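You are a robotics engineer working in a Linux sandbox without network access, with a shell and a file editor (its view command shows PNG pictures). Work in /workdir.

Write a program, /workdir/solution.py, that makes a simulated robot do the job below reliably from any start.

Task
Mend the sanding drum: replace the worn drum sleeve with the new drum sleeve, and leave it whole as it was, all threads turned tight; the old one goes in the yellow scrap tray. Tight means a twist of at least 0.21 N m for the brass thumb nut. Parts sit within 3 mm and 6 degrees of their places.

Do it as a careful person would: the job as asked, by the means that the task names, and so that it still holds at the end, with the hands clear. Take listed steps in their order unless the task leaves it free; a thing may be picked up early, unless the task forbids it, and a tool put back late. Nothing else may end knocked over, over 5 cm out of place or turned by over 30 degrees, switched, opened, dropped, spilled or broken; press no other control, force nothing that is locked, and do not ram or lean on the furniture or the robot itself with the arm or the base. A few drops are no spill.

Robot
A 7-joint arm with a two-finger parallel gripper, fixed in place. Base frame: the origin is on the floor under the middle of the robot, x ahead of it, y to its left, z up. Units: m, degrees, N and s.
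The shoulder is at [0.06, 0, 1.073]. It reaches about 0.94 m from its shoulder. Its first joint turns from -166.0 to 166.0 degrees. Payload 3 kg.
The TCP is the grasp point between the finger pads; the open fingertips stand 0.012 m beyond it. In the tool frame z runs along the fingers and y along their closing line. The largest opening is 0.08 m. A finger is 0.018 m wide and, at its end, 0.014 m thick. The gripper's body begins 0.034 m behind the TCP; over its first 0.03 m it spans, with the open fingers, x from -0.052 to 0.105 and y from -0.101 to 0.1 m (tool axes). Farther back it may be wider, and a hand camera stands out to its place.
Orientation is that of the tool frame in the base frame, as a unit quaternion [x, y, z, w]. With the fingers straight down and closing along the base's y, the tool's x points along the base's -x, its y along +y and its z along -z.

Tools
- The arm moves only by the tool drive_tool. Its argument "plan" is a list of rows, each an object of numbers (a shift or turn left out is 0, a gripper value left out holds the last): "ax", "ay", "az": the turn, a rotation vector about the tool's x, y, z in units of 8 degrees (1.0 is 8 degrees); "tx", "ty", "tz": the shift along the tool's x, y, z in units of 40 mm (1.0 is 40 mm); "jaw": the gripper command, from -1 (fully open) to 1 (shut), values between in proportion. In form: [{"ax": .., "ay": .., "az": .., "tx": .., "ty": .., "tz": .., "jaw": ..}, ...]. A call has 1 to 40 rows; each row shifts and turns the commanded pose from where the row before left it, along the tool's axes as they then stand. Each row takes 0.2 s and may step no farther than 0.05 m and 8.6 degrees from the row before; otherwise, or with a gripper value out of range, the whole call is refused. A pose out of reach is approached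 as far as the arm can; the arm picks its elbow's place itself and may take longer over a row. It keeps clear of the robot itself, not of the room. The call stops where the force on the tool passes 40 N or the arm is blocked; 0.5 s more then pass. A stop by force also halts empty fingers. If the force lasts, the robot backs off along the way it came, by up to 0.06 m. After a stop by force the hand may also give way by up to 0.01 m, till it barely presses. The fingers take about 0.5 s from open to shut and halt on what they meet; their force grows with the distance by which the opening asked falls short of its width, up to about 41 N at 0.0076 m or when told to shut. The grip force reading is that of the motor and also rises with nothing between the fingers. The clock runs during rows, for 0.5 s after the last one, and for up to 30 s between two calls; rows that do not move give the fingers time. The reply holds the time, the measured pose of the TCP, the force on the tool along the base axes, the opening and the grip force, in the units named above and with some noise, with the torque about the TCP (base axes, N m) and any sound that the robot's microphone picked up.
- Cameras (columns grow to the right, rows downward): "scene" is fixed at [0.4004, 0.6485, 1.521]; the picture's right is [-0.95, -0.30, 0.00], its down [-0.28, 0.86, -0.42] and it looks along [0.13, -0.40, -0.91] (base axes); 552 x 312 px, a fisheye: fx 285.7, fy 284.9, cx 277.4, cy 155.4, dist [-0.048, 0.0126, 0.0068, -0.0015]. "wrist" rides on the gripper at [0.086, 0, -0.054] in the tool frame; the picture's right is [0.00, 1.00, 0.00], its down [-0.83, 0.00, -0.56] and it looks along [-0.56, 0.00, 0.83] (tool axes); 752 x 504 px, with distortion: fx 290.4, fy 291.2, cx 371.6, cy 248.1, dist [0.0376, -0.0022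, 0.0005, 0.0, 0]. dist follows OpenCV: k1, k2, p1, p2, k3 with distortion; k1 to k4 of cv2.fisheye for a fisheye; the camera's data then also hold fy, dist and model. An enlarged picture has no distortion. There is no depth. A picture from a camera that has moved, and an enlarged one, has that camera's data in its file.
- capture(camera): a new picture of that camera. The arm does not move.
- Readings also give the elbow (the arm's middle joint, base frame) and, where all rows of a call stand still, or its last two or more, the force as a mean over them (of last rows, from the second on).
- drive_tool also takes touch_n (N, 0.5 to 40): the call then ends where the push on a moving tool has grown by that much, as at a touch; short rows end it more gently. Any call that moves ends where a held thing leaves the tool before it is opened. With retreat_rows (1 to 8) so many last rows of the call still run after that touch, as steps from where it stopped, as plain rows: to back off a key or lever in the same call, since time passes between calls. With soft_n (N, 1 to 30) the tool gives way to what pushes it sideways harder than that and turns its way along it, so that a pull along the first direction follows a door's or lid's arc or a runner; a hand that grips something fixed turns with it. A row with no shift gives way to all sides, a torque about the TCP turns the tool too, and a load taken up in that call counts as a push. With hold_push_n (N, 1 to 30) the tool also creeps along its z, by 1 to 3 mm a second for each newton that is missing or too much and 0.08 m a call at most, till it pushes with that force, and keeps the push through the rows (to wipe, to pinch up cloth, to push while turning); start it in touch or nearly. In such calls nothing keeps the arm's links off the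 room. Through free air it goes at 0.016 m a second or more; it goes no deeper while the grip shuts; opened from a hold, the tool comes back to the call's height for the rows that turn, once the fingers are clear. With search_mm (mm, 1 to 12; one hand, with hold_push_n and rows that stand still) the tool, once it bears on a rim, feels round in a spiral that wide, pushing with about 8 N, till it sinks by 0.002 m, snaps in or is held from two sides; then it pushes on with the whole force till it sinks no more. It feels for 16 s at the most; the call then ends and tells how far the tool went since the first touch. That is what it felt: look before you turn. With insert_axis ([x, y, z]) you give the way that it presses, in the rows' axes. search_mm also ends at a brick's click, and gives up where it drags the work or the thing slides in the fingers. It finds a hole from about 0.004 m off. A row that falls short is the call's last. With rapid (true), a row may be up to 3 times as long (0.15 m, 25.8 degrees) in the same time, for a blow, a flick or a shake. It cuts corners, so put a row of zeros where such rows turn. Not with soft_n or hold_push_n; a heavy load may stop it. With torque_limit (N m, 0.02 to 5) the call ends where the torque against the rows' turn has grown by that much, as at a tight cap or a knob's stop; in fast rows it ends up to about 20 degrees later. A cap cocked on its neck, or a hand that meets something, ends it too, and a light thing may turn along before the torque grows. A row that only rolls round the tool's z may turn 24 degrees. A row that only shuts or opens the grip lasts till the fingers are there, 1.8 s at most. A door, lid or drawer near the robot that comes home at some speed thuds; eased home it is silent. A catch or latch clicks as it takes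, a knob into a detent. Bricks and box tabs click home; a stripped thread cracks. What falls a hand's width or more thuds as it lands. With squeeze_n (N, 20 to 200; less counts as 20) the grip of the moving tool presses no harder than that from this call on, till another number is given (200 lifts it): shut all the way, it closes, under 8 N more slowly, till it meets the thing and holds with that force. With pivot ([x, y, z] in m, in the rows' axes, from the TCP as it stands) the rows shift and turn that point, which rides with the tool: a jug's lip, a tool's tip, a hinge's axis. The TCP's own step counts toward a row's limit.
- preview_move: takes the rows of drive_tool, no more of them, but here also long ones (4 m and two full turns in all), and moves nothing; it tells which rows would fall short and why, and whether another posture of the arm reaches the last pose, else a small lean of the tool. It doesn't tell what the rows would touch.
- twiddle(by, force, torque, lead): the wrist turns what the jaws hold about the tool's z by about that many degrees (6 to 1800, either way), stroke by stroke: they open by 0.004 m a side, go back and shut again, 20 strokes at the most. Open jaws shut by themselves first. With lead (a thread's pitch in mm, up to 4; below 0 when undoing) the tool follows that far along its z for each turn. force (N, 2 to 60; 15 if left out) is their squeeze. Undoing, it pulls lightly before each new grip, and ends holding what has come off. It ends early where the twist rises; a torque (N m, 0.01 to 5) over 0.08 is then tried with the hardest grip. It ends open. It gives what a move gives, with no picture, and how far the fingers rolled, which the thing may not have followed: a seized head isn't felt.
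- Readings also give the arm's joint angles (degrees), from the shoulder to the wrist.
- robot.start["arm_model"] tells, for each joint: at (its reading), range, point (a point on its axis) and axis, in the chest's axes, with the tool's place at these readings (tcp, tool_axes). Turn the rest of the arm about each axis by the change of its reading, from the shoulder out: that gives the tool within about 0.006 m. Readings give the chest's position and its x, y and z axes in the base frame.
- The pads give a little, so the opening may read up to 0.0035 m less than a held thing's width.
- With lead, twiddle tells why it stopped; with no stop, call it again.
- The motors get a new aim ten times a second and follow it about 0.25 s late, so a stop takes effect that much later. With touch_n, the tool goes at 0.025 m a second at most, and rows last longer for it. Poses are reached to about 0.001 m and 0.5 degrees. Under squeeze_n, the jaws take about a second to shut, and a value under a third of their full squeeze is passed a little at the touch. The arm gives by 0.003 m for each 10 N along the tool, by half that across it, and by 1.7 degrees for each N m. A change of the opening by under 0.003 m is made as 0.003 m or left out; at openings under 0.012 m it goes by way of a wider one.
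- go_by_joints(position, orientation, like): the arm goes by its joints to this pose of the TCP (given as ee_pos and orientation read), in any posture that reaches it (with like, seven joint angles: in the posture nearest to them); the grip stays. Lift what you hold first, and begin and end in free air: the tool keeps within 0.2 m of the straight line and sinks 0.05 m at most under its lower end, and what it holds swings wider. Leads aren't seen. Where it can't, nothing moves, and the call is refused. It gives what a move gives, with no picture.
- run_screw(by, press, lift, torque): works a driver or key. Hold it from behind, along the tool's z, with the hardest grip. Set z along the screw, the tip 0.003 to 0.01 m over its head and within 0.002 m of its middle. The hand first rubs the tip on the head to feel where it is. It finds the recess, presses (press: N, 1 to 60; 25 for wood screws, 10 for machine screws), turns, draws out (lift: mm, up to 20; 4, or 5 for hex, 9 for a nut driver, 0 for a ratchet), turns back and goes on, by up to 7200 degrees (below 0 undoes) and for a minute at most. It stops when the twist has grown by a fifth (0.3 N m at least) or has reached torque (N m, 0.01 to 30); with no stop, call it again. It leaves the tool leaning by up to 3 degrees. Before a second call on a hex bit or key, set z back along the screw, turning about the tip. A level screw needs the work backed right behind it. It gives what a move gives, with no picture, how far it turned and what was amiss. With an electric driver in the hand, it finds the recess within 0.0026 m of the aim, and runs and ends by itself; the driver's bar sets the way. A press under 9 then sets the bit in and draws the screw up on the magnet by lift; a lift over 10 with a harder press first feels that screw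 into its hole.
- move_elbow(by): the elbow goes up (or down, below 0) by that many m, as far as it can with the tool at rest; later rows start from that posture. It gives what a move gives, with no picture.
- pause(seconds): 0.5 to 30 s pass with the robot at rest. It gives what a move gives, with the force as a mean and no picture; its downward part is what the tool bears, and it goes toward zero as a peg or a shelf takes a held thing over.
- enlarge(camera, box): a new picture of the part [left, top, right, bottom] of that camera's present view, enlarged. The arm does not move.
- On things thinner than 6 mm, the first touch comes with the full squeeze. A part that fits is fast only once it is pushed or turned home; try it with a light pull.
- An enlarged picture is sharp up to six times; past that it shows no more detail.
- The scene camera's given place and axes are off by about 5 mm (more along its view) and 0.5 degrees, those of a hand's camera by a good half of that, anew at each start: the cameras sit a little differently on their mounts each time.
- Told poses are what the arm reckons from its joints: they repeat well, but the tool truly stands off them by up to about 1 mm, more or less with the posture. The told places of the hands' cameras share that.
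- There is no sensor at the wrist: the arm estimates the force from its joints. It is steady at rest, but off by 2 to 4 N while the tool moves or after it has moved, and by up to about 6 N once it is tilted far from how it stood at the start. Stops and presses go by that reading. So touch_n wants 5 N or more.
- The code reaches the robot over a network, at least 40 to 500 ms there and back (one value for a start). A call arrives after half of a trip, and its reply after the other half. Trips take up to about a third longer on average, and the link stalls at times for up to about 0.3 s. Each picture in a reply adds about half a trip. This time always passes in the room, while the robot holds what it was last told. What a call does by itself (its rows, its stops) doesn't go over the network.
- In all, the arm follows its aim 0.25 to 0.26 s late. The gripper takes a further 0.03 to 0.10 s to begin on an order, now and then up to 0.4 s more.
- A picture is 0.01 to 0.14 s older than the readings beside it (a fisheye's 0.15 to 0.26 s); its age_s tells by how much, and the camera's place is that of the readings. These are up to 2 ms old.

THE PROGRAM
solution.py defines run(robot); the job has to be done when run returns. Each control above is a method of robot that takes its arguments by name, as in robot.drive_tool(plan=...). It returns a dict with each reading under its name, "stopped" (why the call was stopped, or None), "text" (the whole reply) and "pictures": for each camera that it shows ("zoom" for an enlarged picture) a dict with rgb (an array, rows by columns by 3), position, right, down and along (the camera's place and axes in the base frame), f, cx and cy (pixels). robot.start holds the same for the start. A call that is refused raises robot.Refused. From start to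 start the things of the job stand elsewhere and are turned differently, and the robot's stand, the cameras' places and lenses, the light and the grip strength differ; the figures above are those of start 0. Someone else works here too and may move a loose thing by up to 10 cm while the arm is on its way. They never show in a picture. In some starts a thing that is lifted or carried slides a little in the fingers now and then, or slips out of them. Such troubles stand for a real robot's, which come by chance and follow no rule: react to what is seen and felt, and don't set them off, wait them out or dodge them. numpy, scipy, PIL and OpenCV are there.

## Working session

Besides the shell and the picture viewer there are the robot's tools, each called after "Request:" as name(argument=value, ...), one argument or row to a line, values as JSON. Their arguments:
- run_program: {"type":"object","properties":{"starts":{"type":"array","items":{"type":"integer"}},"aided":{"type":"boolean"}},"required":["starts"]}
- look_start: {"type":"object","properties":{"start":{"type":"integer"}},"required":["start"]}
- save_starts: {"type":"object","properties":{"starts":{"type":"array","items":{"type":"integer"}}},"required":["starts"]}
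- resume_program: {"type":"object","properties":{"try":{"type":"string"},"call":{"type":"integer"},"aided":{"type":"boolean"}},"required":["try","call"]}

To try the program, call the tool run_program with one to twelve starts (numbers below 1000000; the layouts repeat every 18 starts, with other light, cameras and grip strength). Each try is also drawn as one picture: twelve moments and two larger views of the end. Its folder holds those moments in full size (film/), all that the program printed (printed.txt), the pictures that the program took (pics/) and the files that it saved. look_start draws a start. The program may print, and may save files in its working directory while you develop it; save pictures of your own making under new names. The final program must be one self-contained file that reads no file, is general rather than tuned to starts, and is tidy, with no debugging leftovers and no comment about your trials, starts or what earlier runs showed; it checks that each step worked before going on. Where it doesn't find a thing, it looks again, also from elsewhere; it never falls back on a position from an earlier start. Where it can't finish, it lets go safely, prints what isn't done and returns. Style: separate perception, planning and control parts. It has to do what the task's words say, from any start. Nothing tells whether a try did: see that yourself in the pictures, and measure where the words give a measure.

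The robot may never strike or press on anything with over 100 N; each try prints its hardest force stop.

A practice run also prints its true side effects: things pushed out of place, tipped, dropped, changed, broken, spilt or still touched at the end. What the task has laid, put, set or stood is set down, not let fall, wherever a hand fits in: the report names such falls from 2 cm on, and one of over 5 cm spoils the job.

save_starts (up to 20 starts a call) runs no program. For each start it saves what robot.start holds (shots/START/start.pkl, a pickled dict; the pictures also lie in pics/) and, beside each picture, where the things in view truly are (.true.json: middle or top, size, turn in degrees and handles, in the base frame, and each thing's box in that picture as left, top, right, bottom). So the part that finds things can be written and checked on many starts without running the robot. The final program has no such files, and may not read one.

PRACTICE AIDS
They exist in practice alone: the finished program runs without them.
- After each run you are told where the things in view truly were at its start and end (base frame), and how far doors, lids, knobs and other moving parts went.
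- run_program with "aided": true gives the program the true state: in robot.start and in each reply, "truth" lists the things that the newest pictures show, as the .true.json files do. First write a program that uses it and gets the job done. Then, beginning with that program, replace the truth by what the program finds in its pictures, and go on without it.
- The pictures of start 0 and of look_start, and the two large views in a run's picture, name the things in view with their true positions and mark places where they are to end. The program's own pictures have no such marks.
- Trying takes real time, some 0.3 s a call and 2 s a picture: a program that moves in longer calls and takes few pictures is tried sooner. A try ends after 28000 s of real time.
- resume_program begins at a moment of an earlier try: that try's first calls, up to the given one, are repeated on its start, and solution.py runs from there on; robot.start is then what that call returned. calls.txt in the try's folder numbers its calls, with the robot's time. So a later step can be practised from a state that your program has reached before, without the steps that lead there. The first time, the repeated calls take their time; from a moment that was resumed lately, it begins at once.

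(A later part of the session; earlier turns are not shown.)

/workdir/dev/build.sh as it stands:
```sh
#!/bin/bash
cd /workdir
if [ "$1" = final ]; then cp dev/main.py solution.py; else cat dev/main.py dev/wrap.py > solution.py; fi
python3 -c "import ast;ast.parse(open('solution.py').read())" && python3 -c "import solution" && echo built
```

```bash
cd /workdir && sed -n 1130,1420p dev/main.py
```

```text
        view = self.eye.close([(CAP, scene.drum)], 0.02)
        cap = fit(view, CAP, [scene.drum, scene.drum.turned(15)], SHIFT + SPIN, 0.02, 0.015)
        if cap is None:
            raise Trouble('the nut is not where the drum was seen')
        scene.drum = Pose(cap.p, scene.drum.R)
        return self.arm.pose, view.told, view.camera.local(scene.over_drum(NUT.seat + NUT.height))

    def touch_top(self, point):
        """The height of the top near a point, felt with shut fingers."""
        arm = self.arm
        arm.move(hand(point + 0.03 * UP, self.ahead))
        arm.shut()
        if not arm.feel(arm.aim.shifted(-0.035 * UP), push=5, step=0.002):
            raise Trouble('the nut was not felt')
        height = arm.pose.p[2] - FINGERTIP
        arm.move(hand(point + 0.06 * UP, self.ahead))
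        arm.open()
        return height

    def measure_drum(self):
        """Find the drum and learn the camera's error: see the nut from several sides, then touch it."""
        scene, top = self.scene, NUT.seat + NUT.height
        self.find_drum()
        sightings = [self.sight_cap(hand(scene.over_drum(top + height), self.ahead + turn))
                     for height, turn in ((0.09, 0), (0.035, -70), (0.035, 10), (0.035, 110))]
        _, point, misfit = solve_rig(self.eye.rig, sightings, scene.drum.p[2] + top)
        if misfit > 0.001:
            raise Trouble('the views of the nut do not agree')
        self.eye.rig, point, _ = solve_rig(self.eye.rig, sightings, self.touch_top(point))
        scene.home = point - top * UP
        scene.drum = Pose(scene.home, scene.drum.R)
        along = scene.drum.yaw + 90 * round(wrap(self.ahead - 90 - scene.drum.yaw) / 90)
        scene.board = upright(scene.over_drum(-BOARD.high), along)
        scene.where = {part: scene.seat(part) for part in (WORN, WASHER, NUT)}

    def survey(self):
        self.overview = self.look_from_above(self.scene.drum.p, 0.17, 0.3)
        if not self.see_tray(self.overview):
            self.find_tray()
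        self.search(NEW, [self.overview])

    def see_tray(self, view):
        found = detect_tray(view, self.scene.drum.p[2], self.scene.cover(view), self.scene.tray)
        self.scene.tray = found or self.scene.tray
        return found is not None

    def find_tray(self):
        if not any(self.see_tray(view) for view in self.vantages((self.scene.tray or self.scene.drum).p)):
            raise Trouble('the scrap tray is not to be seen')

    def see_drum(self, view):
        """Bring the drum's pose up to date from a close picture; False if it is not there."""
        found = fit_drum(view, self.scene.drum, self.scene.cover(view))
        if found is not None:
            self.scene.move_drum(found)
        return found is not None

    def drum_yaw(self):
        """Look how the drum is turned."""
        scene = self.scene
        view = self.eye.close([(DRUM, scene.drum)], 0.006)
        scene.drum = Pose(scene.drum.p, (fit_drum(view, scene.drum, scene.cover(view)) or scene.drum).R)
        return scene.drum.yaw

    def see_base(self, view):
        """Notice from a wide picture if the drum has been moved; False if it is not shown."""
        scene = self.scene
        found = detect_base(view, scene.drum, scene.cover(view)[len(scene.things()):])
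        if found is not None and (apart(found.p, scene.drum.p) > 0.003 or abs(wrap(found.yaw - scene.drum.yaw)) > 3):
            scene.move_drum(found)
        return found is not None

    def refind_drum(self):
        if not any(self.see_base(view) for view in self.vantages(self.scene.drum.p)):
            raise Trouble('the drum is not to be seen')

    def see(self, part, span=0.012, rise=0.006):
        """Bring a part's pose up to date from a close picture; if it is not there, it counts as lost."""
        scene = self.scene
        guess = scene.where[part]
        view = self.eye.close([(part.shape, guess)], span + 0.004)
        found = fit_part(view, part, guess, span, rise, scene.cover(view, part), None if guess.tilt < 0.1 else (12,))
        if found is None:
            scene.lose(part)
        else:
            scene.where[part] = part.stood_up(found) if found.tilt < 3 else found
        return found is not None

    def see_grasp(self, view=None):
        """Measure how the held part sits in the fingers."""
        scene, part = self.scene, self.scene.held
        view = view or self.eye.close([(part.shape, self.arm.pose * scene.grasp)])
        found = fit_part(view, part, view.tool * scene.grasp, 0.008, 0.008, tips=(12, 30), held=True)
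        if found is None:
            self.arm.rest()
            raise Trouble(f'the {part.name} does not sit well in the fingers')
        scene.grasp = view.tool.inv() * found

    def confirm(self, part, guess):
        """Look closely from two sides at what seems to be a part; True if it is."""
        scene, views = self.scene, []
        for tool in self.planner.viewpoints(part.middle(guess)):
            self.travel(tool)
            views.append(self.eye.close([(part.shape, guess)], 0.02))
        pose = recognise(views, part, guess, [scene.cover(view, part) for view in views])
        if pose is None or not scene.plausible(part, pose):
            return False
        scene.where[part] = part.stood_up(pose) if pose.tilt < 3 else pose
        return True

    def search(self, part, views=()):
        """Find a part, however it lies, beginning where it was last seen."""
        scene = self.scene
        scene.lose(part)
        for view in chain(views, self.vantages(scene.last_seen.get(part, scene.drum.p))):
            self.see_base(view)
            for guess in detect_part(view, part, scene.places(part), scene.cover(view, part)):
                if scene.plausible(part, guess, 0.02) and self.confirm(part, guess):
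                    return
        raise Trouble(f'the {part.name} is not to be seen')

    def locate(self, part):
        if part not in self.scene.where:
            self.search(part)

    def seated(self, part):
        """Look whether a part sits in its place on the drum."""
        scene = self.scene
        self.travel(hand(scene.over_drum(SPINDLE_TOP + 0.045), self.ahead))
        view = self.eye.close([(DRUM, scene.drum)], 0.006)
        self.see_drum(view)
        seat = scene.seat(part)
        found = fit_part(view, part, seat, 0.004, 0.006, scene.cover(view, part), tips=())
        if found is None:
            scene.lose(part)
            return False
        scene.where[part] = part.stood_up(found) if found.tilt < 3 else found
        return apart(part.middle(found), seat.p) < 0.004 and abs(found.p[2] - seat.p[2]) < 0.0015 and found.tilt < 3


class Handler(Skill):
    """Takes parts and puts them down."""

    def __init__(self, scout):
        super().__init__(scout.arm, scout.eye, scout.scene, scout.planner)
        self.scout = scout

    def above(self, part, tool):
        """The tool pose raised till the fingers are clear of the part."""
        top = part.highest(self.scene.where[part])
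        if self.scene.on_spindle(part):
            top = max(top, self.scene.drum.p[2] + SPINDLE_TOP)
        return tool.at_height(top + FINGERTIP + 0.022)

    def choose_grip(self, part, least_lean):
        for choice in self.planner.grips(part, least_lean)[:30]:
            tool = self.planner.grip_on(part, *choice)[0]
            if self.arm.can_follow(self.planner.route(self.arm.aim, tool) + [tool]):
                return choice
        raise Trouble(f'the {part.name} is out of reach')

    def approach(self, part, least_lean):
        """Bring the open hand over a part and see that the part is there; gives the grip's yaw and lean."""
        scene = self.scene
        self.arm.open(opening_for(part))
        for _ in range(4):
            self.scout.locate(part)
            before = scene.where[part]
            choice = self.choose_grip(part, least_lean)
            self.travel(self.above(part, self.planner.grip_on(part, *choice)[0]), guarded=True)
            if self.scout.see(part):
                now = scene.where[part]
                if np.linalg.norm(now.p - before.p) < 0.008 and angle_between(now.axis, before.axis) < 8:
                    return choice
        raise Trouble(f'the {part.name} is not to be found')

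    def pick(self, part, least_lean):
        choice = self.approach(part, least_lean)
        tool, _ = self.planner.grip_on(part, *choice)
        self.arm.move(self.above(part, tool))
        if self.arm.feel(tool.shifted(0.003 * UP)) and self.arm.pose.p[2] > tool.p[2] + 0.005:
            raise Trouble(f'the fingers met something at the {part.name}')
        self.arm.settle(tool)
        self.arm.grip(part)
        self.lift(part, self.arm.pose.inv() * tool * self.planner.grip_on(part, *choice)[1])

    def lift(self, part, grasp):
        """Lift the gripped part off what bears it."""
        scene = self.scene
        rise = 0.012
        if scene.on_spindle(part):
            rise = max(scene.drum.p[2] + SPINDLE_TOP + 0.008 - scene.where[part].p[2], rise)
        scene.lose(part)
        scene.held, scene.grasp = part, grasp
        if self.arm.feel(self.arm.aim.shifted(rise * UP), push=8):
            raise Trouble(f'the {part.name} does not come free')

    def take(self, part, least_lean=0):
        """Get a part into the hand, upright. One that has fallen over is first stood up on the bench."""
        for _ in range(5):
            self.pick(part, least_lean)
            if (self.arm.pose * self.scene.grasp).tilt < 6 and -15 < upright_lean(self.scene.grasp) < 35:
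                return
            self.park()
        raise Trouble(f'the {part.name} cannot be stood up')

    def release(self):
        scene, part = self.scene, self.scene.held
        scene.where[part] = self.arm.pose * scene.grasp
        scene.held = None
        self.arm.open(opening_for(part))
        return part

    def withdraw(self, part):
        self.arm.move(self.above(part, self.arm.aim), step=0.015)

    def set_down(self, spot, yaw, look=True):
        """Put the held part down at a spot, feeling for the ground."""
        scene, planner = self.scene, self.planner

        def over(height):
            return planner.carrying(spot + height * UP, yaw, resting_lean(scene.held, scene.grasp))

        self.travel(over(0.025))
        if look:
            self.scout.see_grasp()
        self.arm.move(over(0.018), step=0.01)
        if not self.arm.feel(over(-0.015), push=5, step=0.003):
            raise Trouble('no ground was felt')
        part = self.release()
        self.withdraw(part)
        return part

    def park(self, look=True):
        """Put the held part on a free spot of the bench, and see how it has come to rest."""
        scene, planner = self.scene, self.planner
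        lean = resting_lean(scene.held, scene.grasp)
        for spot, yaw in planner.parking(self.scout.overview)[:30]:
            tool = planner.carrying(spot, yaw, lean)
            if self.arm.can_follow(planner.route(self.arm.aim, tool) + [tool]):
                self.scout.see(self.set_down(spot, yaw, look))
                return
        raise Trouble('no free spot is in reach')

    def let_go(self):
        """Get to a safe state: nothing in the hand, and the hand above everything."""
        arm, scene = self.arm, self.scene
        part = scene.held or NUT
        try:
            if scene.held and arm.holding:
                below = arm.pose * scene.grasp
                if apart(below.p, scene.drum.p) < 0.008 and below.p[2] < scene.drum.p[2] + SPINDLE_TOP - 0.002:
                    arm.feel(arm.aim.shifted((scene.seat(part).p[2] - below.p[2]) * UP))
                    self.release()
                else:
                    self.park(look=False)
        except Trouble as trouble:
            print(f'  trouble: {trouble}')
        if scene.held and not arm.holding:
            scene.last_seen[part], scene.held = arm.pose.p, None
        if not scene.held:
            arm.open(max(arm.opening, opening_for(part)))
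        if scene.drum:
            arm.follow([arm.aim.at_height(max(arm.aim.p[2], self.planner.safe_height(arm.aim)))], 0.015)

    def line_up(self, yaw):
        """Bring the held part upright just over the spindle, measuring both in one picture."""
        arm, scene, part = self.arm, self.scene, self.scene.held

        def over(height):
            return self.planner.carrying(scene.over_drum(height), yaw)

        for _ in range(4):
            before = scene.drum
            self.travel(over(SPINDLE_TOP + 0.028))
            view = self.eye.close([(DRUM, scene.drum), (part.shape, arm.pose * scene.grasp)], 0.006)
            self.scout.see_grasp(view)
            if not self.scout.see_drum(view):
                self.scout.refind_drum()
            elif apart(before.p, scene.drum.p) < 0.003 and (view.tool * scene.grasp).tilt < 3:
                break
        else:
            raise Trouble('the drum is not to be found')
        entry = CORE.high + 0.002 if part.tall else SPINDLE_TOP
        arm.move(over(entry + 0.008), step=0.01)
        self.scout.see_grasp()
        arm.settle(over(entry + 0.003))

    def lower_on(self, depth, yaw):
        """Lower the held part over the spindle till its underside is at a height over the drum's."""
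        arm, scene, part = self.arm, self.scene, self.scene.held
```

```bash
cd /workdir && sed -n 1420,1700p dev/main.py; cat dev/sl.sh; ls runs | tail -20
```

```text
        arm, scene, part = self.arm, self.scene, self.scene.held

        def is_down():
            self.scout.see_grasp()
            return (arm.pose * scene.grasp).p[2] - scene.drum.p[2] < depth + 0.0025

        for _ in range(3):
            self.line_up(yaw)
            arm.feel(self.planner.carrying(scene.over_drum(depth - 0.004), yaw), push=14 if part.tall else 6, step=0.003)
            if is_down():
                return
            arm.feel_round()
            if is_down():
                return
            arm.move(arm.aim.shifted((scene.drum.p[2] + SPINDLE_TOP + 0.01 - part.lowest(arm.pose * scene.grasp)) * UP), step=0.01)
        raise Trouble(f'the {part.name} does not go on')


class Fitter(Skill):
    """Turns the nut by hand, half a turn at a time."""
    STROKE = 180.0
    HOLD = 0.017           # of the TCP over the nut's underside, which keeps the fingertips off the washer
    TIGHT = 0.21

    def __init__(self, scout):
        super().__init__(scout.arm, scout.eye, scout.scene, scout.planner)
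        self.scout = scout

    def gap(self):
        return self.scene.where[NUT].p[2] - self.scene.seat(NUT).p[2]

    def stroke_start(self, sense):
        """Where a stroke begins, so that it stays in the middle of the wrist's range."""
        return self.ahead + 35 - sense * self.STROKE / 2

    def grip(self, sense):
        """Wind the open hand back, look at the nut, and grip it; gives the twist that the empty hand read."""
        arm, scene = self.arm, self.scene

        def grip_pose():
            return hand(scene.where[NUT].p + self.HOLD * UP, self.stroke_start(sense))

        arm.open(opening_for(NUT))
        if np.linalg.norm(arm.pose.p - grip_pose().p) > 0.005 or abs(lean_of(arm.pose)) > 2:
            self.travel(grip_pose().shifted(0.03 * UP))
            if not self.scout.see(NUT):
                raise Trouble('the nut is not where it was')
            arm.move(grip_pose().shifted(0.02 * UP))
            if arm.feel(grip_pose()):
                raise Trouble('the fingers met something at the nut')
        else:
            back = self.reach.turn(grip_pose()) - self.reach.turn(arm.aim)
            if abs(back) > 1:
                arm.roll(back)
        if not self.scout.see(NUT, 0.003, 0.002):
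            raise Trouble('the nut is not to be seen between the fingers')
        scene.move_drum(Pose(np.append(scene.where[NUT].p[:2], scene.drum.p[2]), scene.drum.R), keep=NUT)
        off = arm.pose.inv() * grip_pose()
        if np.linalg.norm(off.p) > 0.001 or np.degrees(off.R.magnitude()) > 2:
            arm.settle(grip_pose())
        idle = arm.twist
        arm.grip(NUT)
        return idle

    def homeward(self):
        """A small shift against the creep of the loose drum, while the nut is well on its thread."""
        way = self.scene.home - self.scene.drum.p
        return way / max(2, np.linalg.norm(way) / 0.001) * (self.gap() < 4 * PITCH)

    def turn(self, angle, **options):
        """Turn the gripped nut, following its thread; gives how far it went."""
        arm, scene = self.arm, self.scene
        before = self.reach.turn(arm.pose)
        arm.roll(angle, shift=angle / 360 * PITCH * UP + self.homeward() if abs(angle) > 60 else None, **options)
        turned = self.reach.turn(arm.pose) - before
        scene.where[NUT] = scene.where[NUT].turned(turned).shifted(turned / 360 * PITCH * UP)
        return abs(turned)

    def press(self, depth):
        """Lean on the gripped nut with the arm's own give, about 3 N for each mm."""
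        self.arm.move(self.arm.aim.shifted(-depth * UP))

    def undo(self):
        """Turn the nut till it has stopped rising; ends gripping it."""
        gaps = []
        for _ in range(30):
            self.grip(+1)
            gaps.append(self.gap())
            if len(gaps) > 2 and gaps[-1] - gaps[-3] < PITCH / 2.5:
                if gaps[-1] < 0.004:
                    break
                self.turn(45)
                return
            if gaps[-1] < 0.0007:
                self.press(0.002)
                self.turn(50, rate=5)
                self.press(-0.002)
                self.turn(self.STROKE - 50)
            else:
                self.turn(self.STROKE)
        raise Trouble('the nut does not come undone')

    def start(self):
        """Turn the nut, pressing lightly, till the thread draws it down."""
        for _ in range(7):
            self.grip(-1)
            if self.gap() < THREAD_START - NUT.seat - PITCH:
                return
            self.press(0.001)
            self.turn(-self.STROKE, rate=15, torque_limit=0.4)
        raise Trouble('the nut does not take its thread')

    def tighten(self):
        """Run the nut down, then ease it onto its seat till the twist is well over what is asked."""
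        near = False
        for _ in range(16):
            idle = self.grip(-1)
            free_run = min((self.gap() - 0.0007) / PITCH * 360, self.STROKE)
            if free_run > 60 and not near:
                near = self.turn(-free_run, torque_limit=0.35) < free_run - 5 and self.gap() < PITCH
            elif self.ease_home(idle):
                self.arm.open(opening_for(NUT))
                return
        raise Trouble('the nut does not get tight')

    def ease_home(self, idle):
        """One stroke in small steps, pressing the loose drum onto the board; True once the nut is tight.

        The twist reading has a wandering offset. So it has to rise by twice the twist wanted, and fall
        again as the fingers open. A nut that turns the pressed drum along bears more than that.
        """
        arm = self.arm
        self.press(0.003)
        yaw, twists, turned = self.scout.drum_yaw(), [idle] * 3, 0.0
        while turned < self.STROKE:
            offset = max(np.median(twists[:-2]), 0)
            turned += self.turn(-4 if twists[-1] - offset > 0.6 * self.TIGHT else -8)
            twists.append(arm.twist)
            if np.mean(twists[-3:]) - offset > 2 * self.TIGHT:
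                arm.open(opening_for(NUT))
                return max(twists[-2:]) - arm.twist > 1.6 * self.TIGHT
            if len(twists) % 2 and wrap(yaw - self.scout.drum_yaw()) > 2.5:
                return True
        return False


# ======================================================================= the job

class Job:
    ATTEMPTS = 6

    def __init__(self, robot):
        self.arm, self.scene = Arm(robot), Scene()
        self.planner = Planner(self.scene, robot.start)
        self.scout = Scout(self.arm, Eye(robot, self.arm), self.scene, self.planner)
        self.handler, self.fitter = Handler(self.scout), Fitter(self.scout)

    def steps(self):
        return [('find and measure the drum', self.scout.measure_drum),
                ('find the tray and the new sleeve', self.scout.survey),
                ('take the nut off', self.remove_nut),
                ('take the washer off', self.remove_washer),
                ('put the worn sleeve in the scrap tray', self.scrap),
                ('fit the new sleeve', lambda: self.fit_on(NEW)),
                ('fit the washer', lambda: self.fit_on(WASHER)),
                ('screw the nut on tight', self.fit_nut),
                ('check the result', self.inspect)]

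    def attempt(self, step):
        """Try a step till it works; False if it does not."""
        for _ in range(self.ATTEMPTS):
            try:
                step()
                return True
            except Trouble as trouble:
                print(f'  trouble: {trouble}')
                self.handler.let_go()
        return False

    def is_parked(self, part):
        """Whether a part stands upright, well away from the drum."""
        self.scout.locate(part)
        pose = self.scene.where[part]
        return pose.tilt < 6 and apart(pose.p, self.scene.drum.p) > 0.12

    def remove_nut(self):
        self.scout.locate(NUT)
        if self.scene.on_spindle(NUT) and self.fitter.gap() < SPINDLE_TOP - NUT.seat - 0.002:
            self.fitter.undo()
            self.handler.lift(NUT, self.arm.pose.inv() * self.scene.where[NUT])
            self.handler.park()
        self.put_aside(NUT)

    def remove_washer(self):
        self.put_aside(WASHER)

    def put_aside(self, part):
        for _ in range(4):
            if self.is_parked(part):
                return
            self.handler.pick(part, 0)
            self.handler.park()
        raise Trouble(f'the {part.name} does not stay where it is put')

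    def scrap(self):
        scene, scout, planner = self.scene, self.scout, self.planner
        scout.locate(WORN)
        if scene.in_tray(WORN):
            return
        self.handler.take(WORN, round(lean_of(planner.drop_off(range(0, 31, 5)))))
        for _ in range(3):
            before, tool = scene.tray, planner.drop_off([upright_lean(scene.grasp)])
            over = tool.shifted(0.03 * direction(tool.yaw)).at_height(planner.safe_height(tool))
            scout.travel(planner.reach.within(over))
            if not scout.see_tray(scout.eye.wide()):
                scout.find_tray()
            elif apart(scene.tray.p, before.p) < 0.015:
                break
        else:
            raise Trouble('the scrap tray is not to be found')
        scout.see_grasp()
        floor = scene.tray.p + TRAY_FLOOR * UP
        wanted = planner.carrying(floor, tool.yaw)
        self.handler.set_down(floor + planner.reach.within(wanted).p - wanted.p, tool.yaw)
        if not (scout.see(WORN) and scene.in_tray(WORN)):
            raise Trouble('the worn sleeve is not in the tray')

    def fit_on(self, part):
        self.scout.locate(part)
        if self.scene.on_spindle(part) and self.scout.seated(part):
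            return
        self.handler.take(part)
        self.handler.lower_on(part.seat, self.scout.ahead)
        self.handler.withdraw(self.handler.release())
        if not self.scout.seated(part):
            raise Trouble(f'the {part.name} does not sit in its place')

    def fit_nut(self):
        scene = self.scene
        self.scout.locate(NUT)
        if not (scene.on_spindle(NUT) and self.fitter.gap() < THREAD_START - NUT.seat + 0.002):
            self.handler.take(NUT)
            self.handler.lower_on(THREAD_START, self.scout.ahead)
            self.handler.release()
            scene.where[NUT] = NUT.stood_up(scene.where[NUT])
        self.fitter.start()
        self.fitter.tighten()
        self.handler.withdraw(NUT)
        if not self.scout.seated(NUT):
            raise Trouble('the nut does not sit on the washer')

    def inspect(self):
        """Draw the hand back, and see that the worn sleeve is still in the tray."""
        scene, scout = self.scene, self.scout
        if WORN in scene.where:
            if not scout.see_tray(scout.look_from_above(scene.tray.p, 0.08, 0.24)):
                scout.find_tray()
            scout.see(WORN)
        self.scrap()
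        scout.look_from_above(scene.drum.p, 0.17, 0.3)


def run(robot):
    job = Job(robot)
    steps = job.steps()
    for number, (name, step) in enumerate(steps):
        print(name)
        try:
            done = job.attempt(step)
        except robot.Refused as refusal:
            print(f'  refused: {refusal}')
            job.handler.let_go()
            done = False
        if not done:
            print('Not done: ' + '; '.join(name for name, _ in steps[number:]) + '.')
            return
    print('Done: the new sleeve is on, the nut is tight and the worn sleeve is in the scrap tray.')
#!/bin/bash
# usage: sl.sh run pattern after [nth]
awk -v p="$2" -v n="${4:-1}" '$0 ~ p {c++} c>=n' runs/$1/log.txt | grep -v "enlarge\|None q" | cut -c1-230 | sed 's/Tz.* w / w /; s/ *drive / /; s/ g [0-9]* / /; s/^\[ *\([0-9]*\) *[0-9.]*\]/\1/' | head -$3
020_start15
020_start17
020_start2
020_start4
020_start8
021_start8
022_start10
022_start11
022_start15
022_start5
022_start6
022_start7
022_start8
022_start9
023_start11
023_start13
023_start14
023_start16
023_start2
023_start8
```

```bash
cd /workdir && dev/build.sh final && grep -n "DROP\|raised" runs/023_start14/log.txt | cut -c1-200 | head -40; echo; grep -n "DROP\|raised" runs/023_start2/log.txt | cut -c1-200 | head -40
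```

```text
built
270:[ 139   209.4] DROP washer at row 4 of 6
272:[ 140   210.5] < set_down raised Trouble: the part has slipped out of the fingers
273:[ 140   210.5] < park raised Trouble: the part has slipped out of the fingers
274:[ 140   210.5] < put_aside raised Trouble: the part has slipped out of the fingers
275:[ 140   210.5] < remove_washer raised Trouble: the part has slipped out of the fingers
325:[ 159   241.4] DROP worn sleeve at row 3 of 12
327:[ 160   243.1] < scrap raised Trouble: the part has slipped out of the fingers
566:[ 232   458.0] < confirm raised Trouble: the arm fell short of its goal
567:[ 232   458.0] < search raised Trouble: the arm fell short of its goal
568:[ 232   458.0] < scrap raised Trouble: the arm fell short of its goal
806:[ 304   669.7] < confirm raised Trouble: the arm fell short of its goal
807:[ 304   669.7] < search raised Trouble: the arm fell short of its goal
808:[ 304   669.7] < scrap raised Trouble: the arm fell short of its goal
1069:[ 388   916.5] < confirm raised Trouble: the arm fell short of its goal
1070:[ 388   916.5] < search raised Trouble: the arm fell short of its goal
1071:[ 388   916.5] < scrap raised Trouble: the arm fell short of its goal
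1298:[ 452  1129.8] < confirm raised Trouble: the arm fell short of its goal
1299:[ 452  1129.8] < search raised Trouble: the arm fell short of its goal
1300:[ 452  1129.8] < scrap raised Trouble: the arm fell short of its goal
1802:[ 623  1631.4] < search raised Trouble: the worn sleeve is not to be seen
1803:[ 623  1631.4] < scrap raised Trouble: the worn sleeve is not to be seen

266:[ 141   192.7] DROP washer at row 4 of 6
268:[ 142   193.8] < set_down raised Trouble: the part has slipped out of the fingers
269:[ 142   193.8] < park raised Trouble: the part has slipped out of the fingers
270:[ 142   193.8] < put_aside raised Trouble: the part has slipped out of the fingers
271:[ 142   193.8] < remove_washer raised Trouble: the part has slipped out of the fingers
321:[ 161   222.4] DROP worn sleeve at row 3 of 11
323:[ 162   224.0] < scrap raised Trouble: the part has slipped out of the fingers
383:[ 181   270.6] < pick raised Trouble: the fingers met something at the worn sleeve
384:[ 181   270.6] < take raised Trouble: the fingers met something at the worn sleeve
385:[ 181   270.6] < scrap raised Trouble: the fingers met something at the worn sleeve
403:[ 189   283.1] < pick raised Trouble: the fingers met something at the worn sleeve
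404:[ 189   283.1] < take raised Trouble: the fingers met something at the worn sleeve
405:[ 189   283.1] < scrap raised Trouble: the fingers met something at the worn sleeve
423:[ 197   295.4] < pick raised Trouble: the fingers met something at the worn sleeve
424:[ 197   295.4] < take raised Trouble: the fingers met something at the worn sleeve
425:[ 197   295.4] < scrap raised Trouble: the fingers met something at the worn sleeve
443:[ 205   307.9] < pick raised Trouble: the fingers met something at the worn sleeve
444:[ 205   307.9] < take raised Trouble: the fingers met something at the worn sleeve
445:[ 205   307.9] < scrap raised Trouble: the fingers met something at the worn sleeve
463:[ 213   320.4] < pick raised Trouble: the fingers met something at the worn sleeve
464:[ 213   320.4] < take raised Trouble: the fingers met something at the worn sleeve
465:[ 213   320.4] < scrap raised Trouble: the fingers met something at the worn sleeve
```

Request:
run_program(
  starts=[29,32,34,21],
)

```text
start 29: the program ran to its end; ended at 1170 s after 952 calls; force stops 2, the hardest at 40 N; side effects: none; picture: runs/024_start29/film.png
truly, at the start (base frame, m): new drum sleeve middle [0.693, 0.414, 0.794], turned 6.0 degrees; clamp washer middle [0.463, 0.562, 0.867], turned -45.0 degrees; brass thumb nut middle [0.463, 0.562, 0.88], turned -45.0 degrees; worn drum sleeve middle [0.463, 0.562, 0.825], turned -45.0 degrees; yellow scrap tray top [0.311, 0.714, 0.761], turned -45.0 degrees; sanding drum middle [0.463, 0.562, 0.821], turned -45.0 degrees
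truly, at the end (base frame, m): new drum sleeve middle [0.465, 0.564, 0.825], turned 29.0 degrees; clamp washer middle [0.465, 0.564, 0.867], turned -37.0 degrees; brass thumb nut middle [0.465, 0.565, 0.88], turned 150.0 degrees; worn drum sleeve middle [0.311, 0.714, 0.798], turned -29.0 degrees; yellow scrap tray top [0.311, 0.714, 0.761], turned -45.0 degrees; sanding drum middle [0.465, 0.565, 0.821], turned -46.0 degrees; sanding drum kit board middle [0.463, 0.562, 0.748], turned -45.0 degrees; yellow scrap tray middle [0.311, 0.714, 0.774], turned -45.0 degrees
find and measure the drum
find the tray and the new sleeve
take the nut off
take the washer off
put the worn sleeve in the scrap tray
fit the new sleeve
fit the washer
screw the nut on tight
  trouble: the part has slipped out of the fingers
  trouble: the nut is not to be seen between the fingers
  trouble: the nut is not to be seen between the fingers
check the result
Done: the new sleeve is on, the nut is tight and the worn sleeve is in the scrap tray.

start 32: the program ran to its end; ended at 609 s after 397 calls; force stops 0; side effects: none; picture: runs/024_start32/film.png
truly, at the start (base frame, m): new drum sleeve middle [0.561, 0.358, 0.794], turned 77.0 degrees; clamp washer middle [0.463, 0.491, 0.867], turned -45.0 degrees; brass thumb nut middle [0.463, 0.491, 0.88], turned -45.0 degrees; worn drum sleeve middle [0.463, 0.491, 0.825], turned -45.0 degrees; yellow scrap tray top [0.311, 0.643, 0.761], turned -45.0 degrees
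truly, at the end (base frame, m): new drum sleeve middle [0.463, 0.492, 0.825], turned 102.0 degrees; clamp washer middle [0.464, 0.492, 0.867], turned -48.0 degrees; brass thumb nut middle [0.463, 0.492, 0.88], turned -16.0 degrees; worn drum sleeve middle [0.311, 0.644, 0.798], turned -27.0 degrees; yellow scrap tray top [0.311, 0.644, 0.761], turned -45.0 degrees; sanding drum middle [0.463, 0.492, 0.821], turned -45.0 degrees; sanding drum kit board middle [0.463, 0.491, 0.748], turned -45.0 degrees; yellow scrap tray middle [0.311, 0.644, 0.774], turned -45.0 degrees
find and measure the drum
find the tray and the new sleeve
take the nut off
take the washer off
put the worn sleeve in the scrap tray
fit the new sleeve
  trouble: the part has slipped out of the fingers
fit the washer
screw the nut on tight
check the result
Done: the new sleeve is on, the nut is tight and the worn sleeve is in the scrap tray.

start 34: the program ran to its end; ended at 477 s after 379 calls; force stops 0; side effects: none; picture: runs/024_start34/film.png
truly, at the start (base frame, m): new drum sleeve middle [0.584, 0.417, 0.794], turned -115.0 degrees; clamp washer middle [0.392, 0.562, 0.867], turned -45.0 degrees; brass thumb nut middle [0.392, 0.562, 0.88], turned -45.0 degrees; worn drum sleeve middle [0.392, 0.562, 0.825], turned -45.0 degrees; yellow scrap tray top [0.24, 0.714, 0.761], turned -45.0 degrees
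truly, at the end (base frame, m): new drum sleeve middle [0.393, 0.561, 0.825], turned -95.0 degrees; clamp washer middle [0.393, 0.561, 0.867], turned -49.0 degrees; brass thumb nut middle [0.392, 0.561, 0.88], turned -10.0 degrees; worn drum sleeve middle [0.241, 0.714, 0.798], turned -28.0 degrees; yellow scrap tray top [0.24, 0.714, 0.761], turned -45.0 degrees; sanding drum middle [0.392, 0.561, 0.821], turned -45.0 degrees; sanding drum kit board middle [0.392, 0.562, 0.748], turned -45.0 degrees; yellow scrap tray middle [0.24, 0.714, 0.774], turned -45.0 degrees
find and measure the drum
find the tray and the new sleeve
take the nut off
take the washer off
put the worn sleeve in the scrap tray
fit the new sleeve
fit the washer
screw the nut on tight
check the result
Done: the new sleeve is on, the nut is tight and the worn sleeve is in the scrap tray.

start 21: the program ran to its end; ended at 553 s after 386 calls; force stops 0; side effects: none; picture: runs/024_start21/film.png
truly, at the start (base frame, m): new drum sleeve middle [0.59, 0.443, 0.794], turned 86.0 degrees; clamp washer middle [0.499, 0.527, 0.867], turned -45.0 degrees; brass thumb nut middle [0.499, 0.527, 0.88], turned -45.0 degrees; worn drum sleeve middle [0.499, 0.527, 0.825], turned -45.0 degrees; yellow scrap tray top [0.347, 0.679, 0.761], turned -45.0 degrees
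truly, at the end (base frame, m): new drum sleeve middle [0.498, 0.527, 0.825], turned 110.0 degrees; clamp washer middle [0.499, 0.527, 0.867], turned -48.0 degrees; brass thumb nut middle [0.498, 0.527, 0.88], turned -167.0 degrees; worn drum sleeve middle [0.348, 0.679, 0.798], turned -32.0 degrees; yellow scrap tray top [0.347, 0.679, 0.761], turned -45.0 degrees; sanding drum middle [0.498, 0.527, 0.821], turned -45.0 degrees; sanding drum kit board middle [0.499, 0.527, 0.748], turned -45.0 degrees; yellow scrap tray middle [0.347, 0.679, 0.774], turned -45.0 degrees
find and measure the drum
find the tray and the new sleeve
take the nut off
take the washer off
put the worn sleeve in the scrap tray
  trouble: the part has slipped out of the fingers
fit the new sleeve
fit the washer
screw the nut on tight
check the result
Done: the new sleeve is on, the nut is tight and the worn sleeve is in the scrap tray.
```

View /workdir/runs/024_start29/film.png

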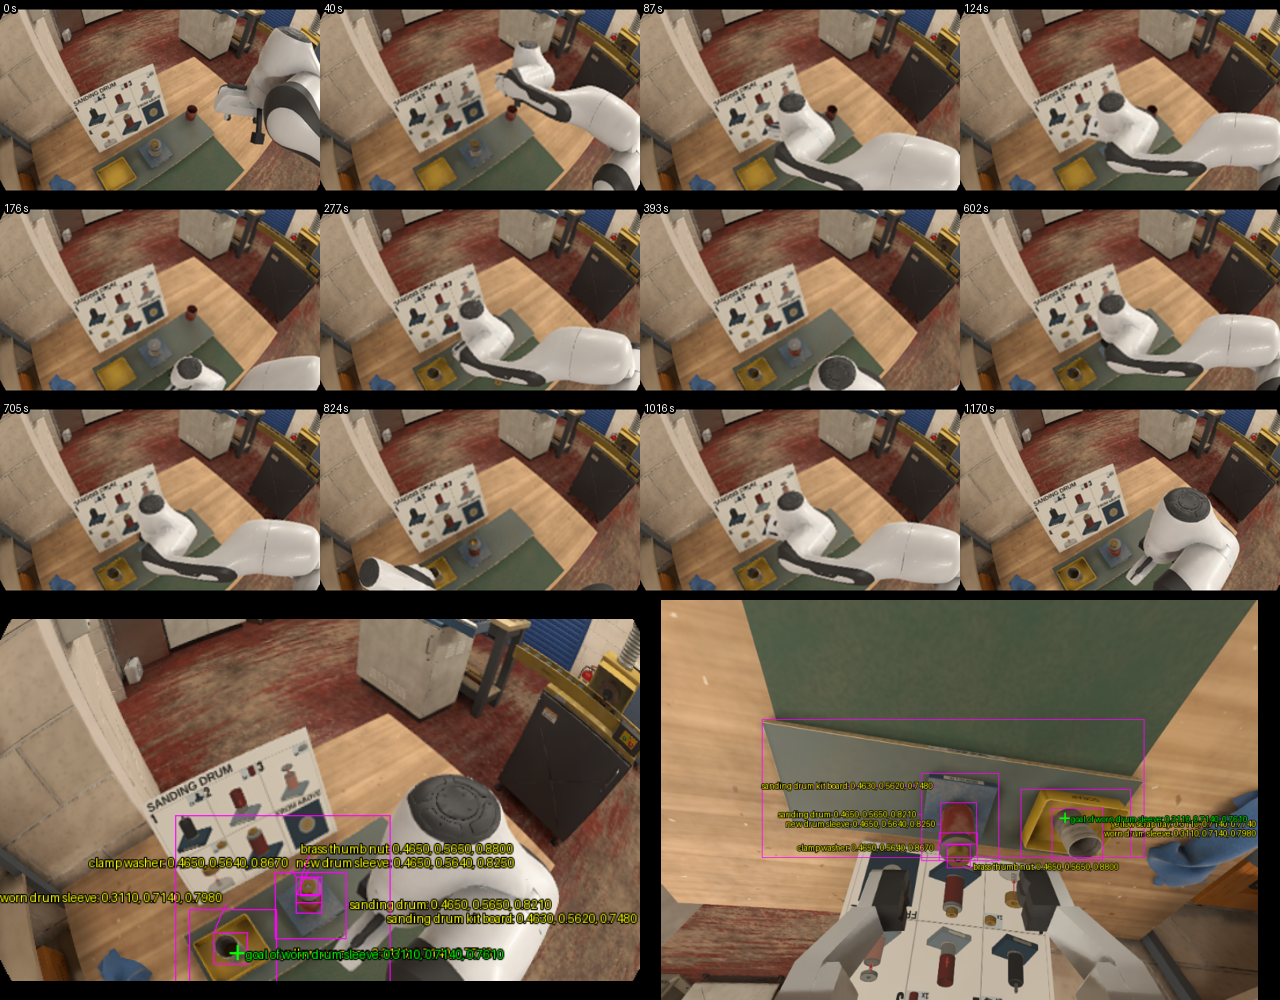

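```bash
cd /workdir && ls runs/024_start29; ls runs/024_start29/pics | wc -l; head -5 runs/024_start29/calls.txt | cut -c1-300; grep -n -i "stop\|force" runs/024_start29/calls.txt | cut -c1-200 | head -30
```

```text
calls.txt
film
film.png
pics
printed.txt
solution.py
542
1 0.2 s capture
2 3.1 s drive_tool
3 3.2 s capture
4 5.1 s drive_tool
5 6.2 s drive_tool
```

```bash
cd /workdir && ls runs/024_start29/pics | grep png | awk 'NR>60' | head -220 | tr '\n' ' '; cat dev/mont.py; awk 'NR>=300 && NR<=952' runs/024_start29/calls.txt | awk '{printf "%s:%s:%s ", $1,$2,substr($4,1,1)}' | fold -w 220
```

```text
283_zoom.png 285_zoom.png 287_wrist.png 290_zoom.png 292_zoom.png 296_zoom.png 304_zoom.png 306_zoom.png 310_zoom.png 313_zoom.png 317_wrist.png 319_zoom.png 321_zoom.png 323_zoom.png 326_zoom.png 329_zoom.png 333_zoom.png 336_zoom.png 339_zoom.png 342_zoom.png 345_zoom.png 348_zoom.png 351_zoom.png 354_zoom.png 357_zoom.png 360_zoom.png 363_zoom.png 367_zoom.png 371_zoom.png 377_zoom.png 380_zoom.png 383_zoom.png 386_zoom.png 389_zoom.png 392_zoom.png 395_zoom.png 398_zoom.png 402_zoom.png 405_zoom.png 408_zoom.png 411_zoom.png 415_zoom.png 419_zoom.png 422_zoom.png 425_zoom.png 428_zoom.png 431_zoom.png 434_zoom.png 438_zoom.png 441_zoom.png 444_zoom.png 447_zoom.png 450_zoom.png 453_zoom.png 457_zoom.png 462_zoom.png 465_zoom.png 468_zoom.png 471_zoom.png 475_zoom.png 478_zoom.png 481_zoom.png 484_zoom.png 487_zoom.png 490_zoom.png 493_zoom.png 496_zoom.png 500_zoom.png 504_zoom.png 507_zoom.png 510_zoom.png 514_zoom.png 517_zoom.png 520_zoom.png 523_zoom.png 526_zoom.png 529_zoom.png 532_zoom.png 535_zoom.png 538_zoom.png 542_zoom.png 546_zoom.png 549_zoom.png 552_zoom.png 556_zoom.png 559_zoom.png 562_zoom.png 565_zoom.png 568_zoom.png 571_zoom.png 574_zoom.png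 577_zoom.png 580_zoom.png 584_zoom.png 588_zoom.png 591_zoom.png 594_zoom.png 597_zoom.png 601_zoom.png 604_zoom.png 607_zoom.png 610_zoom.png 613_zoom.png 616_zoom.png 619_zoom.png 622_zoom.png 626_zoom.png 630_zoom.png 633_zoom.png 636_zoom.png 639_zoom.png 642_zoom.png 645_zoom.png 649_zoom.png 652_zoom.png 655_zoom.png 658_zoom.png 661_zoom.png 664_zoom.png 668_zoom.png 672_zoom.png 675_zoom.png 678_zoom.png 681_zoom.png 684_zoom.png 687_zoom.png 690_zoom.png 693_zoom.png 697_zoom.png 700_zoom.png 703_zoom.png 706_zoom.png 709_zoom.png 712_zoom.png 716_zoom.png 719_zoom.png 722_zoom.png 725_zoom.png 728_zoom.png 731_zoom.png 734_zoom.png 737_zoom.png 740_zoom.png 743_zoom.png 746_zoom.png 750_zoom.png 754_zoom.png 757_wrist.png 759_zoom.png 761_zoom.png 763_zoom.png 765_zoom.png 768_zoom.png 770_zoom.png 772_wrist.png 774_zoom.png 776_zoom.png 778_zoom.png 780_zoom.png 782_wrist.png 784_zoom.png 787_zoom.png 789_zoom.png 791_zoom.png 793_zoom.png 795_zoom.png 797_zoom.png 799_zoom.png 801_wrist.png 804_zoom.png 806_zoom.png 810_zoom.png 820_zoom.png 826_zoom.png 830_zoom.png 840_zoom.png 846_zoom.png 850_zoom.png 859_zoom.png 861_zoom.png 867_zoom.png 870_zoom.png 880_zoom.png 889_zoom.png 893_zoom.png 898_zoom.png 903_zoom.png 908_zoom.png 916_zoom.png 921_zoom.png 927_zoom.png 932_zoom.png 938_zoom.png 944_zoom.png 947_zoom.png 950_zoom.png 953_zoom.png 956_zoom.png 959_zoom.png 963_zoom.png 966_zoom.png 969_zoom.png 972_zoom.png 975_zoom.png 978_zoom.png 981_zoom.png 985_zoom.png 989_zoom.png 992_zoom.png 995_zoom.png 998_zoom.png import sys,cv2,numpy as np
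out=sys.argv[1]; cols=int(sys.argv[2]); sc=float(sys.argv[3]); fs=sys.argv[4:]
ims=[cv2.imread(f) for f in fs]
W=int(max(i.shape[1] for i in ims)*sc);H=int(max(i.shape[0] for i in ims)*sc)
t=[]
for f,i in zip(fs,ims):
    i=cv2.resize(i,None,fx=sc,fy=sc,interpolation=cv2.INTER_AREA)[:H,:W]; c=np.zeros((H,W,3),np.uint8); c[:i.shape[0],:i.shape[1]]=i
    cv2.putText(c,'/'.join(f.split('/')[-3:]).replace('pics/',''),(3,14),0,0.45,(255,255,0),1); t.append(c)
while len(t)%cols: t.append(np.zeros((H,W,3),np.uint8))
cv2.imwrite(out,np.vstack([np.hstack(t[r:r+cols]) for r in range(0,len(t),cols)]))
300:472.2:d 301:473.1:d 302:473.2:e 303:474.4:d 304:475.2:d 305:475.4:e 306:476.6:d 307:477.4:d 308:477.5:e 309:478.7:d 310:479.6:d 311:479.7:e 312:480.9:d 313:481.7:d 314:481.8:e 315:483.0:d 316:483.9:d 317:484.0:e 318:
485.2:d 319:486.0:d 320:486.2:e 321:487.4:d 322:488.2:d 323:488.3:e 324:489.6:d 325:491.0:d 326:493.4:d 327:493.6:e 328:494.6:d 329:495.5:d 330:496.3:d 331:497.3:d 332:498.1:d 333:498.2:e 334:499.4:d 335:500.2:d 336:500.
4:e 337:501.4:d 338:502.3:d 339:502.4:e 340:503.6:d 341:504.4:d 342:504.6:e 343:505.8:d 344:506.6:d 345:506.7:e 346:507.9:d 347:508.8:d 348:508.9:e 349:510.1:d 350:510.9:d 351:511.1:e 352:512.2:d 353:513.1:d 354:513.2:e 
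355:514.4:d 356:515.2:d 357:515.4:e 358:516.8:d 359:517.6:d 360:517.7:e 361:519.0:d 362:519.8:d 363:519.9:e 364:521.1:d 365:522.0:d 366:522.1:e 367:523.3:d 368:524.3:d 369:526.7:d 370:526.9:e 371:527.9:d 372:529.5:d 373:
530.3:d 374:530.4:e 375:531.6:d 376:532.5:d 377:532.6:e 378:533.8:d 379:534.6:d 380:534.8:e 381:536.0:d 382:536.8:d 383:536.9:e 384:538.1:d 385:539.0:d 386:539.1:e 387:540.3:d 388:541.2:d 389:541.3:e 390:542.5:d 391:543.
3:d 392:543.4:e 393:544.6:d 394:545.5:d 395:545.6:e 396:546.8:d 397:547.6:d 398:547.7:e 399:548.9:d 400:549.8:d 401:549.9:e 402:551.1:d 403:552.0:d 404:552.1:e 405:553.3:d 406:554.1:d 407:554.3:e 408:555.5:d 409:557.0:d 
410:559.4:d 411:559.5:e 412:560.6:d 413:561.4:d 414:562.9:d 415:563.8:d 416:563.9:e 417:565.1:d 418:565.9:d 419:566.1:e 420:567.2:d 421:568.1:d 422:568.2:e 423:569.4:d 424:570.2:d 425:570.4:e 426:571.6:d 427:572.5:d 428:
572.6:e 429:573.8:d 430:574.6:d 431:574.8:e 432:576.0:d 433:576.8:d 434:576.9:e 435:578.1:d 436:579.0:d 437:579.1:e 438:580.3:d 439:581.1:d 440:581.3:e 441:582.5:d 442:583.3:d 443:583.4:e 444:584.7:d 445:585.5:d 446:585.
6:e 447:586.8:d 448:587.6:d 449:587.8:e 450:589.0:d 451:590.4:d 452:592.8:d 453:593.0:e 454:594.0:d 455:595.5:d 456:596.4:d 457:596.5:e 458:597.7:d 459:598.6:d 460:598.7:e 461:599.9:d 462:600.7:d 463:600.9:e 464:602.1:d 
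465:602.9:d 466:603.0:e 467:604.1:d 468:604.9:d 469:605.1:e 470:606.3:d 471:607.1:d 472:607.2:e 473:608.4:d 474:609.3:d 475:609.4:e 476:610.6:d 477:611.4:d 478:611.5:e 479:612.7:d 480:613.5:d 481:613.7:e 482:614.9:d 483:
615.7:d 484:615.8:e 485:617.1:d 486:617.9:d 487:618.0:e 488:619.2:d 489:620.0:d 490:620.2:e 491:621.4:d 492:622.6:d 493:625.0:d 494:625.1:e 495:626.2:d 496:627.3:d 497:628.1:d 498:628.2:e 499:629.4:d 500:630.2:d 501:630.
4:e 502:631.6:d 503:632.4:d 504:632.5:e 505:633.7:d 506:634.6:d 507:634.7:e 508:635.7:d 509:636.5:d 510:636.7:e 511:637.7:d 512:638.5:d 513:638.6:e 514:639.8:d 515:640.7:d 516:640.8:e 517:642.0:d 518:642.8:d 519:643.0:e 
520:644.2:d 521:645.0:d 522:645.1:e 523:646.3:d 524:647.2:d 525:647.3:e 526:648.5:d 527:649.3:d 528:649.5:e 529:650.9:d 530:651.7:d 531:651.8:e 532:653.0:d 533:654.0:d 534:656.5:d 535:656.7:e 536:657.7:d 537:659.3:d 538:
660.1:d 539:660.2:e 540:661.4:d 541:663.0:d 542:663.1:e 543:664.3:d 544:665.1:d 545:665.4:e 546:666.6:d 547:667.6:d 548:667.7:e 549:668.9:d 550:669.7:d 551:669.8:e 552:671.0:d 553:671.9:d 554:672.0:e 555:673.2:d 556:674.
2:d 557:674.3:e 558:675.5:d 559:676.3:d 560:676.4:e 561:677.6:d 562:678.4:d 563:678.6:e 564:679.8:d 565:680.6:d 566:680.7:e 567:681.9:d 568:682.7:d 569:682.8:e 570:684.0:d 571:684.8:d 572:684.9:e 573:686.1:d 574:687.5:d 
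575:690.0:d 576:690.1:e 577:691.2:d 578:692.2:d 579:693.0:d 580:693.1:e 581:694.3:d 582:695.1:d 583:695.2:e 584:696.3:d 585:697.1:d 586:697.2:e 587:698.5:d 588:699.3:d 589:699.4:e 590:700.6:d 591:701.4:d 592:701.5:e 593:
702.7:d 594:703.5:d 595:703.7:e 596:704.9:d 597:705.7:d 598:705.8:e 599:707.2:d 600:708.0:d 601:708.2:e 602:709.4:d 603:710.2:d 604:710.3:e 605:711.5:d 606:712.3:d 607:712.4:e 608:713.6:d 609:714.5:d 610:714.6:e 611:715.
8:d 612:716.6:d 613:716.8:e 614:718.0:d 615:719.4:d 616:721.9:d 617:722.0:e 618:723.0:d 619:724.6:d 620:725.4:d 621:725.5:e 622:726.8:d 623:727.6:d 624:727.7:e 625:728.9:d 626:729.7:d 627:729.9:e 628:731.2:d 629:732.0:d 
630:732.2:e 631:733.4:d 632:734.2:d 633:734.4:e 634:735.6:d 635:736.4:d 636:736.5:e 637:737.7:d 638:738.5:d 639:738.7:e 640:739.9:d 641:740.7:d 642:740.8:e 643:742.2:d 644:743.0:d 645:743.1:e 646:744.3:d 647:745.1:d 648:
745.2:e 649:746.4:d 650:747.3:d 651:747.4:e 652:748.6:d 653:749.4:d 654:749.5:e 655:751.1:d 656:752.0:d 657:752.1:e 658:753.5:d 659:755.9:d 660:756.0:e 661:757.1:d 662:758.6:d 663:759.5:d 664:759.6:e 665:760.6:d 666:761.
4:d 667:761.5:e 668:762.7:d 669:763.6:d 670:763.7:e 671:764.9:d 672:765.7:d 673:765.8:e 674:767.0:d 675:767.9:d 676:768.0:e 677:769.2:d 678:770.0:d 679:770.1:e 680:771.3:d 681:772.1:d 682:772.3:e 683:773.5:d 684:774.3:d 
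685:774.5:e 686:775.6:d 687:776.4:d 688:776.6:e 689:777.9:d 690:778.7:d 691:778.8:e 692:780.0:d 693:780.8:d 694:781.0:e 695:782.2:d 696:783.0:d 697:783.1:e 698:784.3:d 699:786.5:d 700:788.9:d 701:789.0:e 702:790.5:d 703:
795.2:d 704:795.3:c 705:799.8:d 706:800.0:e 707:803.0:d 708:803.2:e 709:812.1:d 710:812.3:e 711:815.4:d 712:815.5:e 713:823.6:d 714:823.7:e 715:826.8:d 716:826.9:e 717:832.4:d 718:832.5:c 719:837.8:d 720:837.9:e 721:841.
0:d 722:841.1:e 723:850.3:d 724:850.5:e 725:853.7:d 726:853.8:e 727:859.9:d 728:860.0:c 729:864.0:d 730:864.1:e 731:867.3:d 732:867.4:e 733:871.9:d 734:872.0:e 735:875.1:d 736:875.2:e 737:884.6:d 738:884.7:e 739:887.8:d 
740:888.0:e 741:896.5:d 742:896.7:e 743:899.8:d 744:899.9:e 745:908.4:d 746:908.5:c 747:916.4:d 748:916.6:e 749:919.7:d 750:919.8:e 751:925.4:p 752:928.7:d 753:930.4:d 754:930.5:e 755:931.7:d 756:934.3:d 757:935.2:d 758:
936.0:d 759:936.9:d 760:938.4:d 761:939.6:d 762:939.9:p 763:944.3:d 764:944.4:e 765:945.6:d 766:948.1:d 767:949.1:d 768:950.2:d 769:951.6:d 770:952.0:e 771:952.4:p 772:954.6:d 773:960.2:d 774:960.3:e 775:961.4:d 776:964.
1:d 777:964.9:d 778:965.7:d 779:966.8:d 780:968.0:d 781:968.2:p 782:973.9:d 783:974.0:e 784:975.1:d 785:977.0:d 786:978.1:d 787:979.1:d 788:980.4:d 789:980.5:e 790:981.2:p 791:984.0:d 792:990.2:d 793:990.4:e 794:991.5:d 
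795:993.5:d 796:994.3:d 797:995.1:d 798:996.0:d 799:997.0:d 800:998.2:d 801:1002.2:d 802:1002.3:e 803:1003.8:d 804:1003.9:e 805:1005.1:d 806:1005.9:d 807:1006.8:d 808:1008.4:d 809:1009.8:d 810:1009.9:e 811:1011.2:d 812:1
013.0:d 813:1013.2:e 814:1014.2:d 815:1015.0:d 816:1015.8:d 817:1016.9:d 818:1017.7:d 819:1020.9:d 820:1021.9:d 821:1024.1:d 822:1024.2:e 823:1025.3:d 824:1026.1:d 825:1026.9:d 826:1028.5:d 827:1029.3:d 828:1033.3:d 829:
1034.6:d 830:1036.8:d 831:1037.0:e 832:1038.0:d 833:1039.5:d 834:1040.6:d 835:1040.7:e 836:1042.5:d 837:1044.9:d 838:1046.5:d 839:1048.8:d 840:1048.9:e 841:1050.1:d 842:1052.7:d 843:1053.8:d 844:1056.0:d 845:1056.1:e 846
:1057.3:d 847:1059.8:d 848:1061.3:d 849:1063.5:d 850:1063.6:e 851:1064.7:d 852:1065.5:d 853:1066.5:d 854:1069.2:d 855:1070.2:d 856:1072.4:d 857:1072.5:e 858:1073.8:d 859:1076.2:d 860:1077.7:d 861:1080.0:d 862:1080.2:e 86
3:1081.2:d 864:1082.7:d 865:1085.2:d 866:1086.2:d 867:1088.4:d 868:1088.5:e 869:1090.3:d 870:1092.7:d 871:1094.2:d 872:1096.4:d 873:1096.5:e 874:1097.5:d 875:1098.5:d 876:1102.2:d 877:1103.2:d 878:1105.6:d 879:1105.8:e 8
80:1106.8:d 881:1108.2:d 882:1110.7:d 883:1111.7:d 884:1114.0:d 885:1114.1:e 886:1115.8:d 887:1116.6:d 888:1116.8:e 889:1117.8:d 890:1118.6:d 891:1118.8:e 892:1119.9:d 893:1120.8:d 894:1120.9:e 895:1122.1:d 896:1122.9:d 
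897:1123.0:e 898:1124.0:d 899:1124.9:d 900:1125.0:e 901:1126.0:d 902:1126.8:d 903:1127.0:e 904:1128.0:d 905:1128.9:d 906:1129.0:e 907:1130.1:d 908:1131.0:d 909:1131.1:e 910:1132.2:d 911:1133.0:d 912:1133.1:e 913:1134.3:d
 914:1135.1:d 915:1135.3:e 916:1136.3:d 917:1137.1:d 918:1137.2:e 919:1138.2:d 920:1139.1:d 921:1139.2:e 922:1140.2:d 923:1141.6:d 924:1144.1:d 925:1144.2:e 926:1145.2:d 927:1146.7:d 928:1147.6:d 929:1147.7:e 930:1148.7:
d 931:1149.5:d 932:1149.7:e 933:1150.8:d 934:1151.7:d 935:1151.8:e 936:1153.0:d 937:1153.8:d 938:1153.9:e 939:1155.0:d 940:1155.8:d 941:1155.9:e 942:1156.9:d 943:1157.8:d 944:1159.2:d 945:1160.5:d 946:1163.5:d 947:1163.6
:e 948:1166.3:d 949:1166.4:c 950:1166.7:e 951:1169.2:d 952:1169.5:c 
```

```bash
cd /workdir/runs/024_start29/pics && ls *.png | awk 'NR>40 && NR<=64' | tr '\n' ' '; python3 /workdir/dev/mont.py /workdir/work/m.png 5 0.42 $(ls *.png | awk 'NR>=50 && NR<=79')
```

```text
192_zoom.png 198_zoom.png 203_zoom.png 213_zoom.png 215_zoom.png 220_zoom.png 225_zoom.png 229_zoom.png 239_zoom.png 241_zoom.png 245_zoom.png 249_zoom.png 255_zoom.png 267_wrist.png 269_zoom.png 272_zoom.png 274_zoom.png 276_zoom.png 279_zoom.png 281_zoom.png 283_zoom.png 285_zoom.png 287_wrist.png 290_zoom.png 
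```

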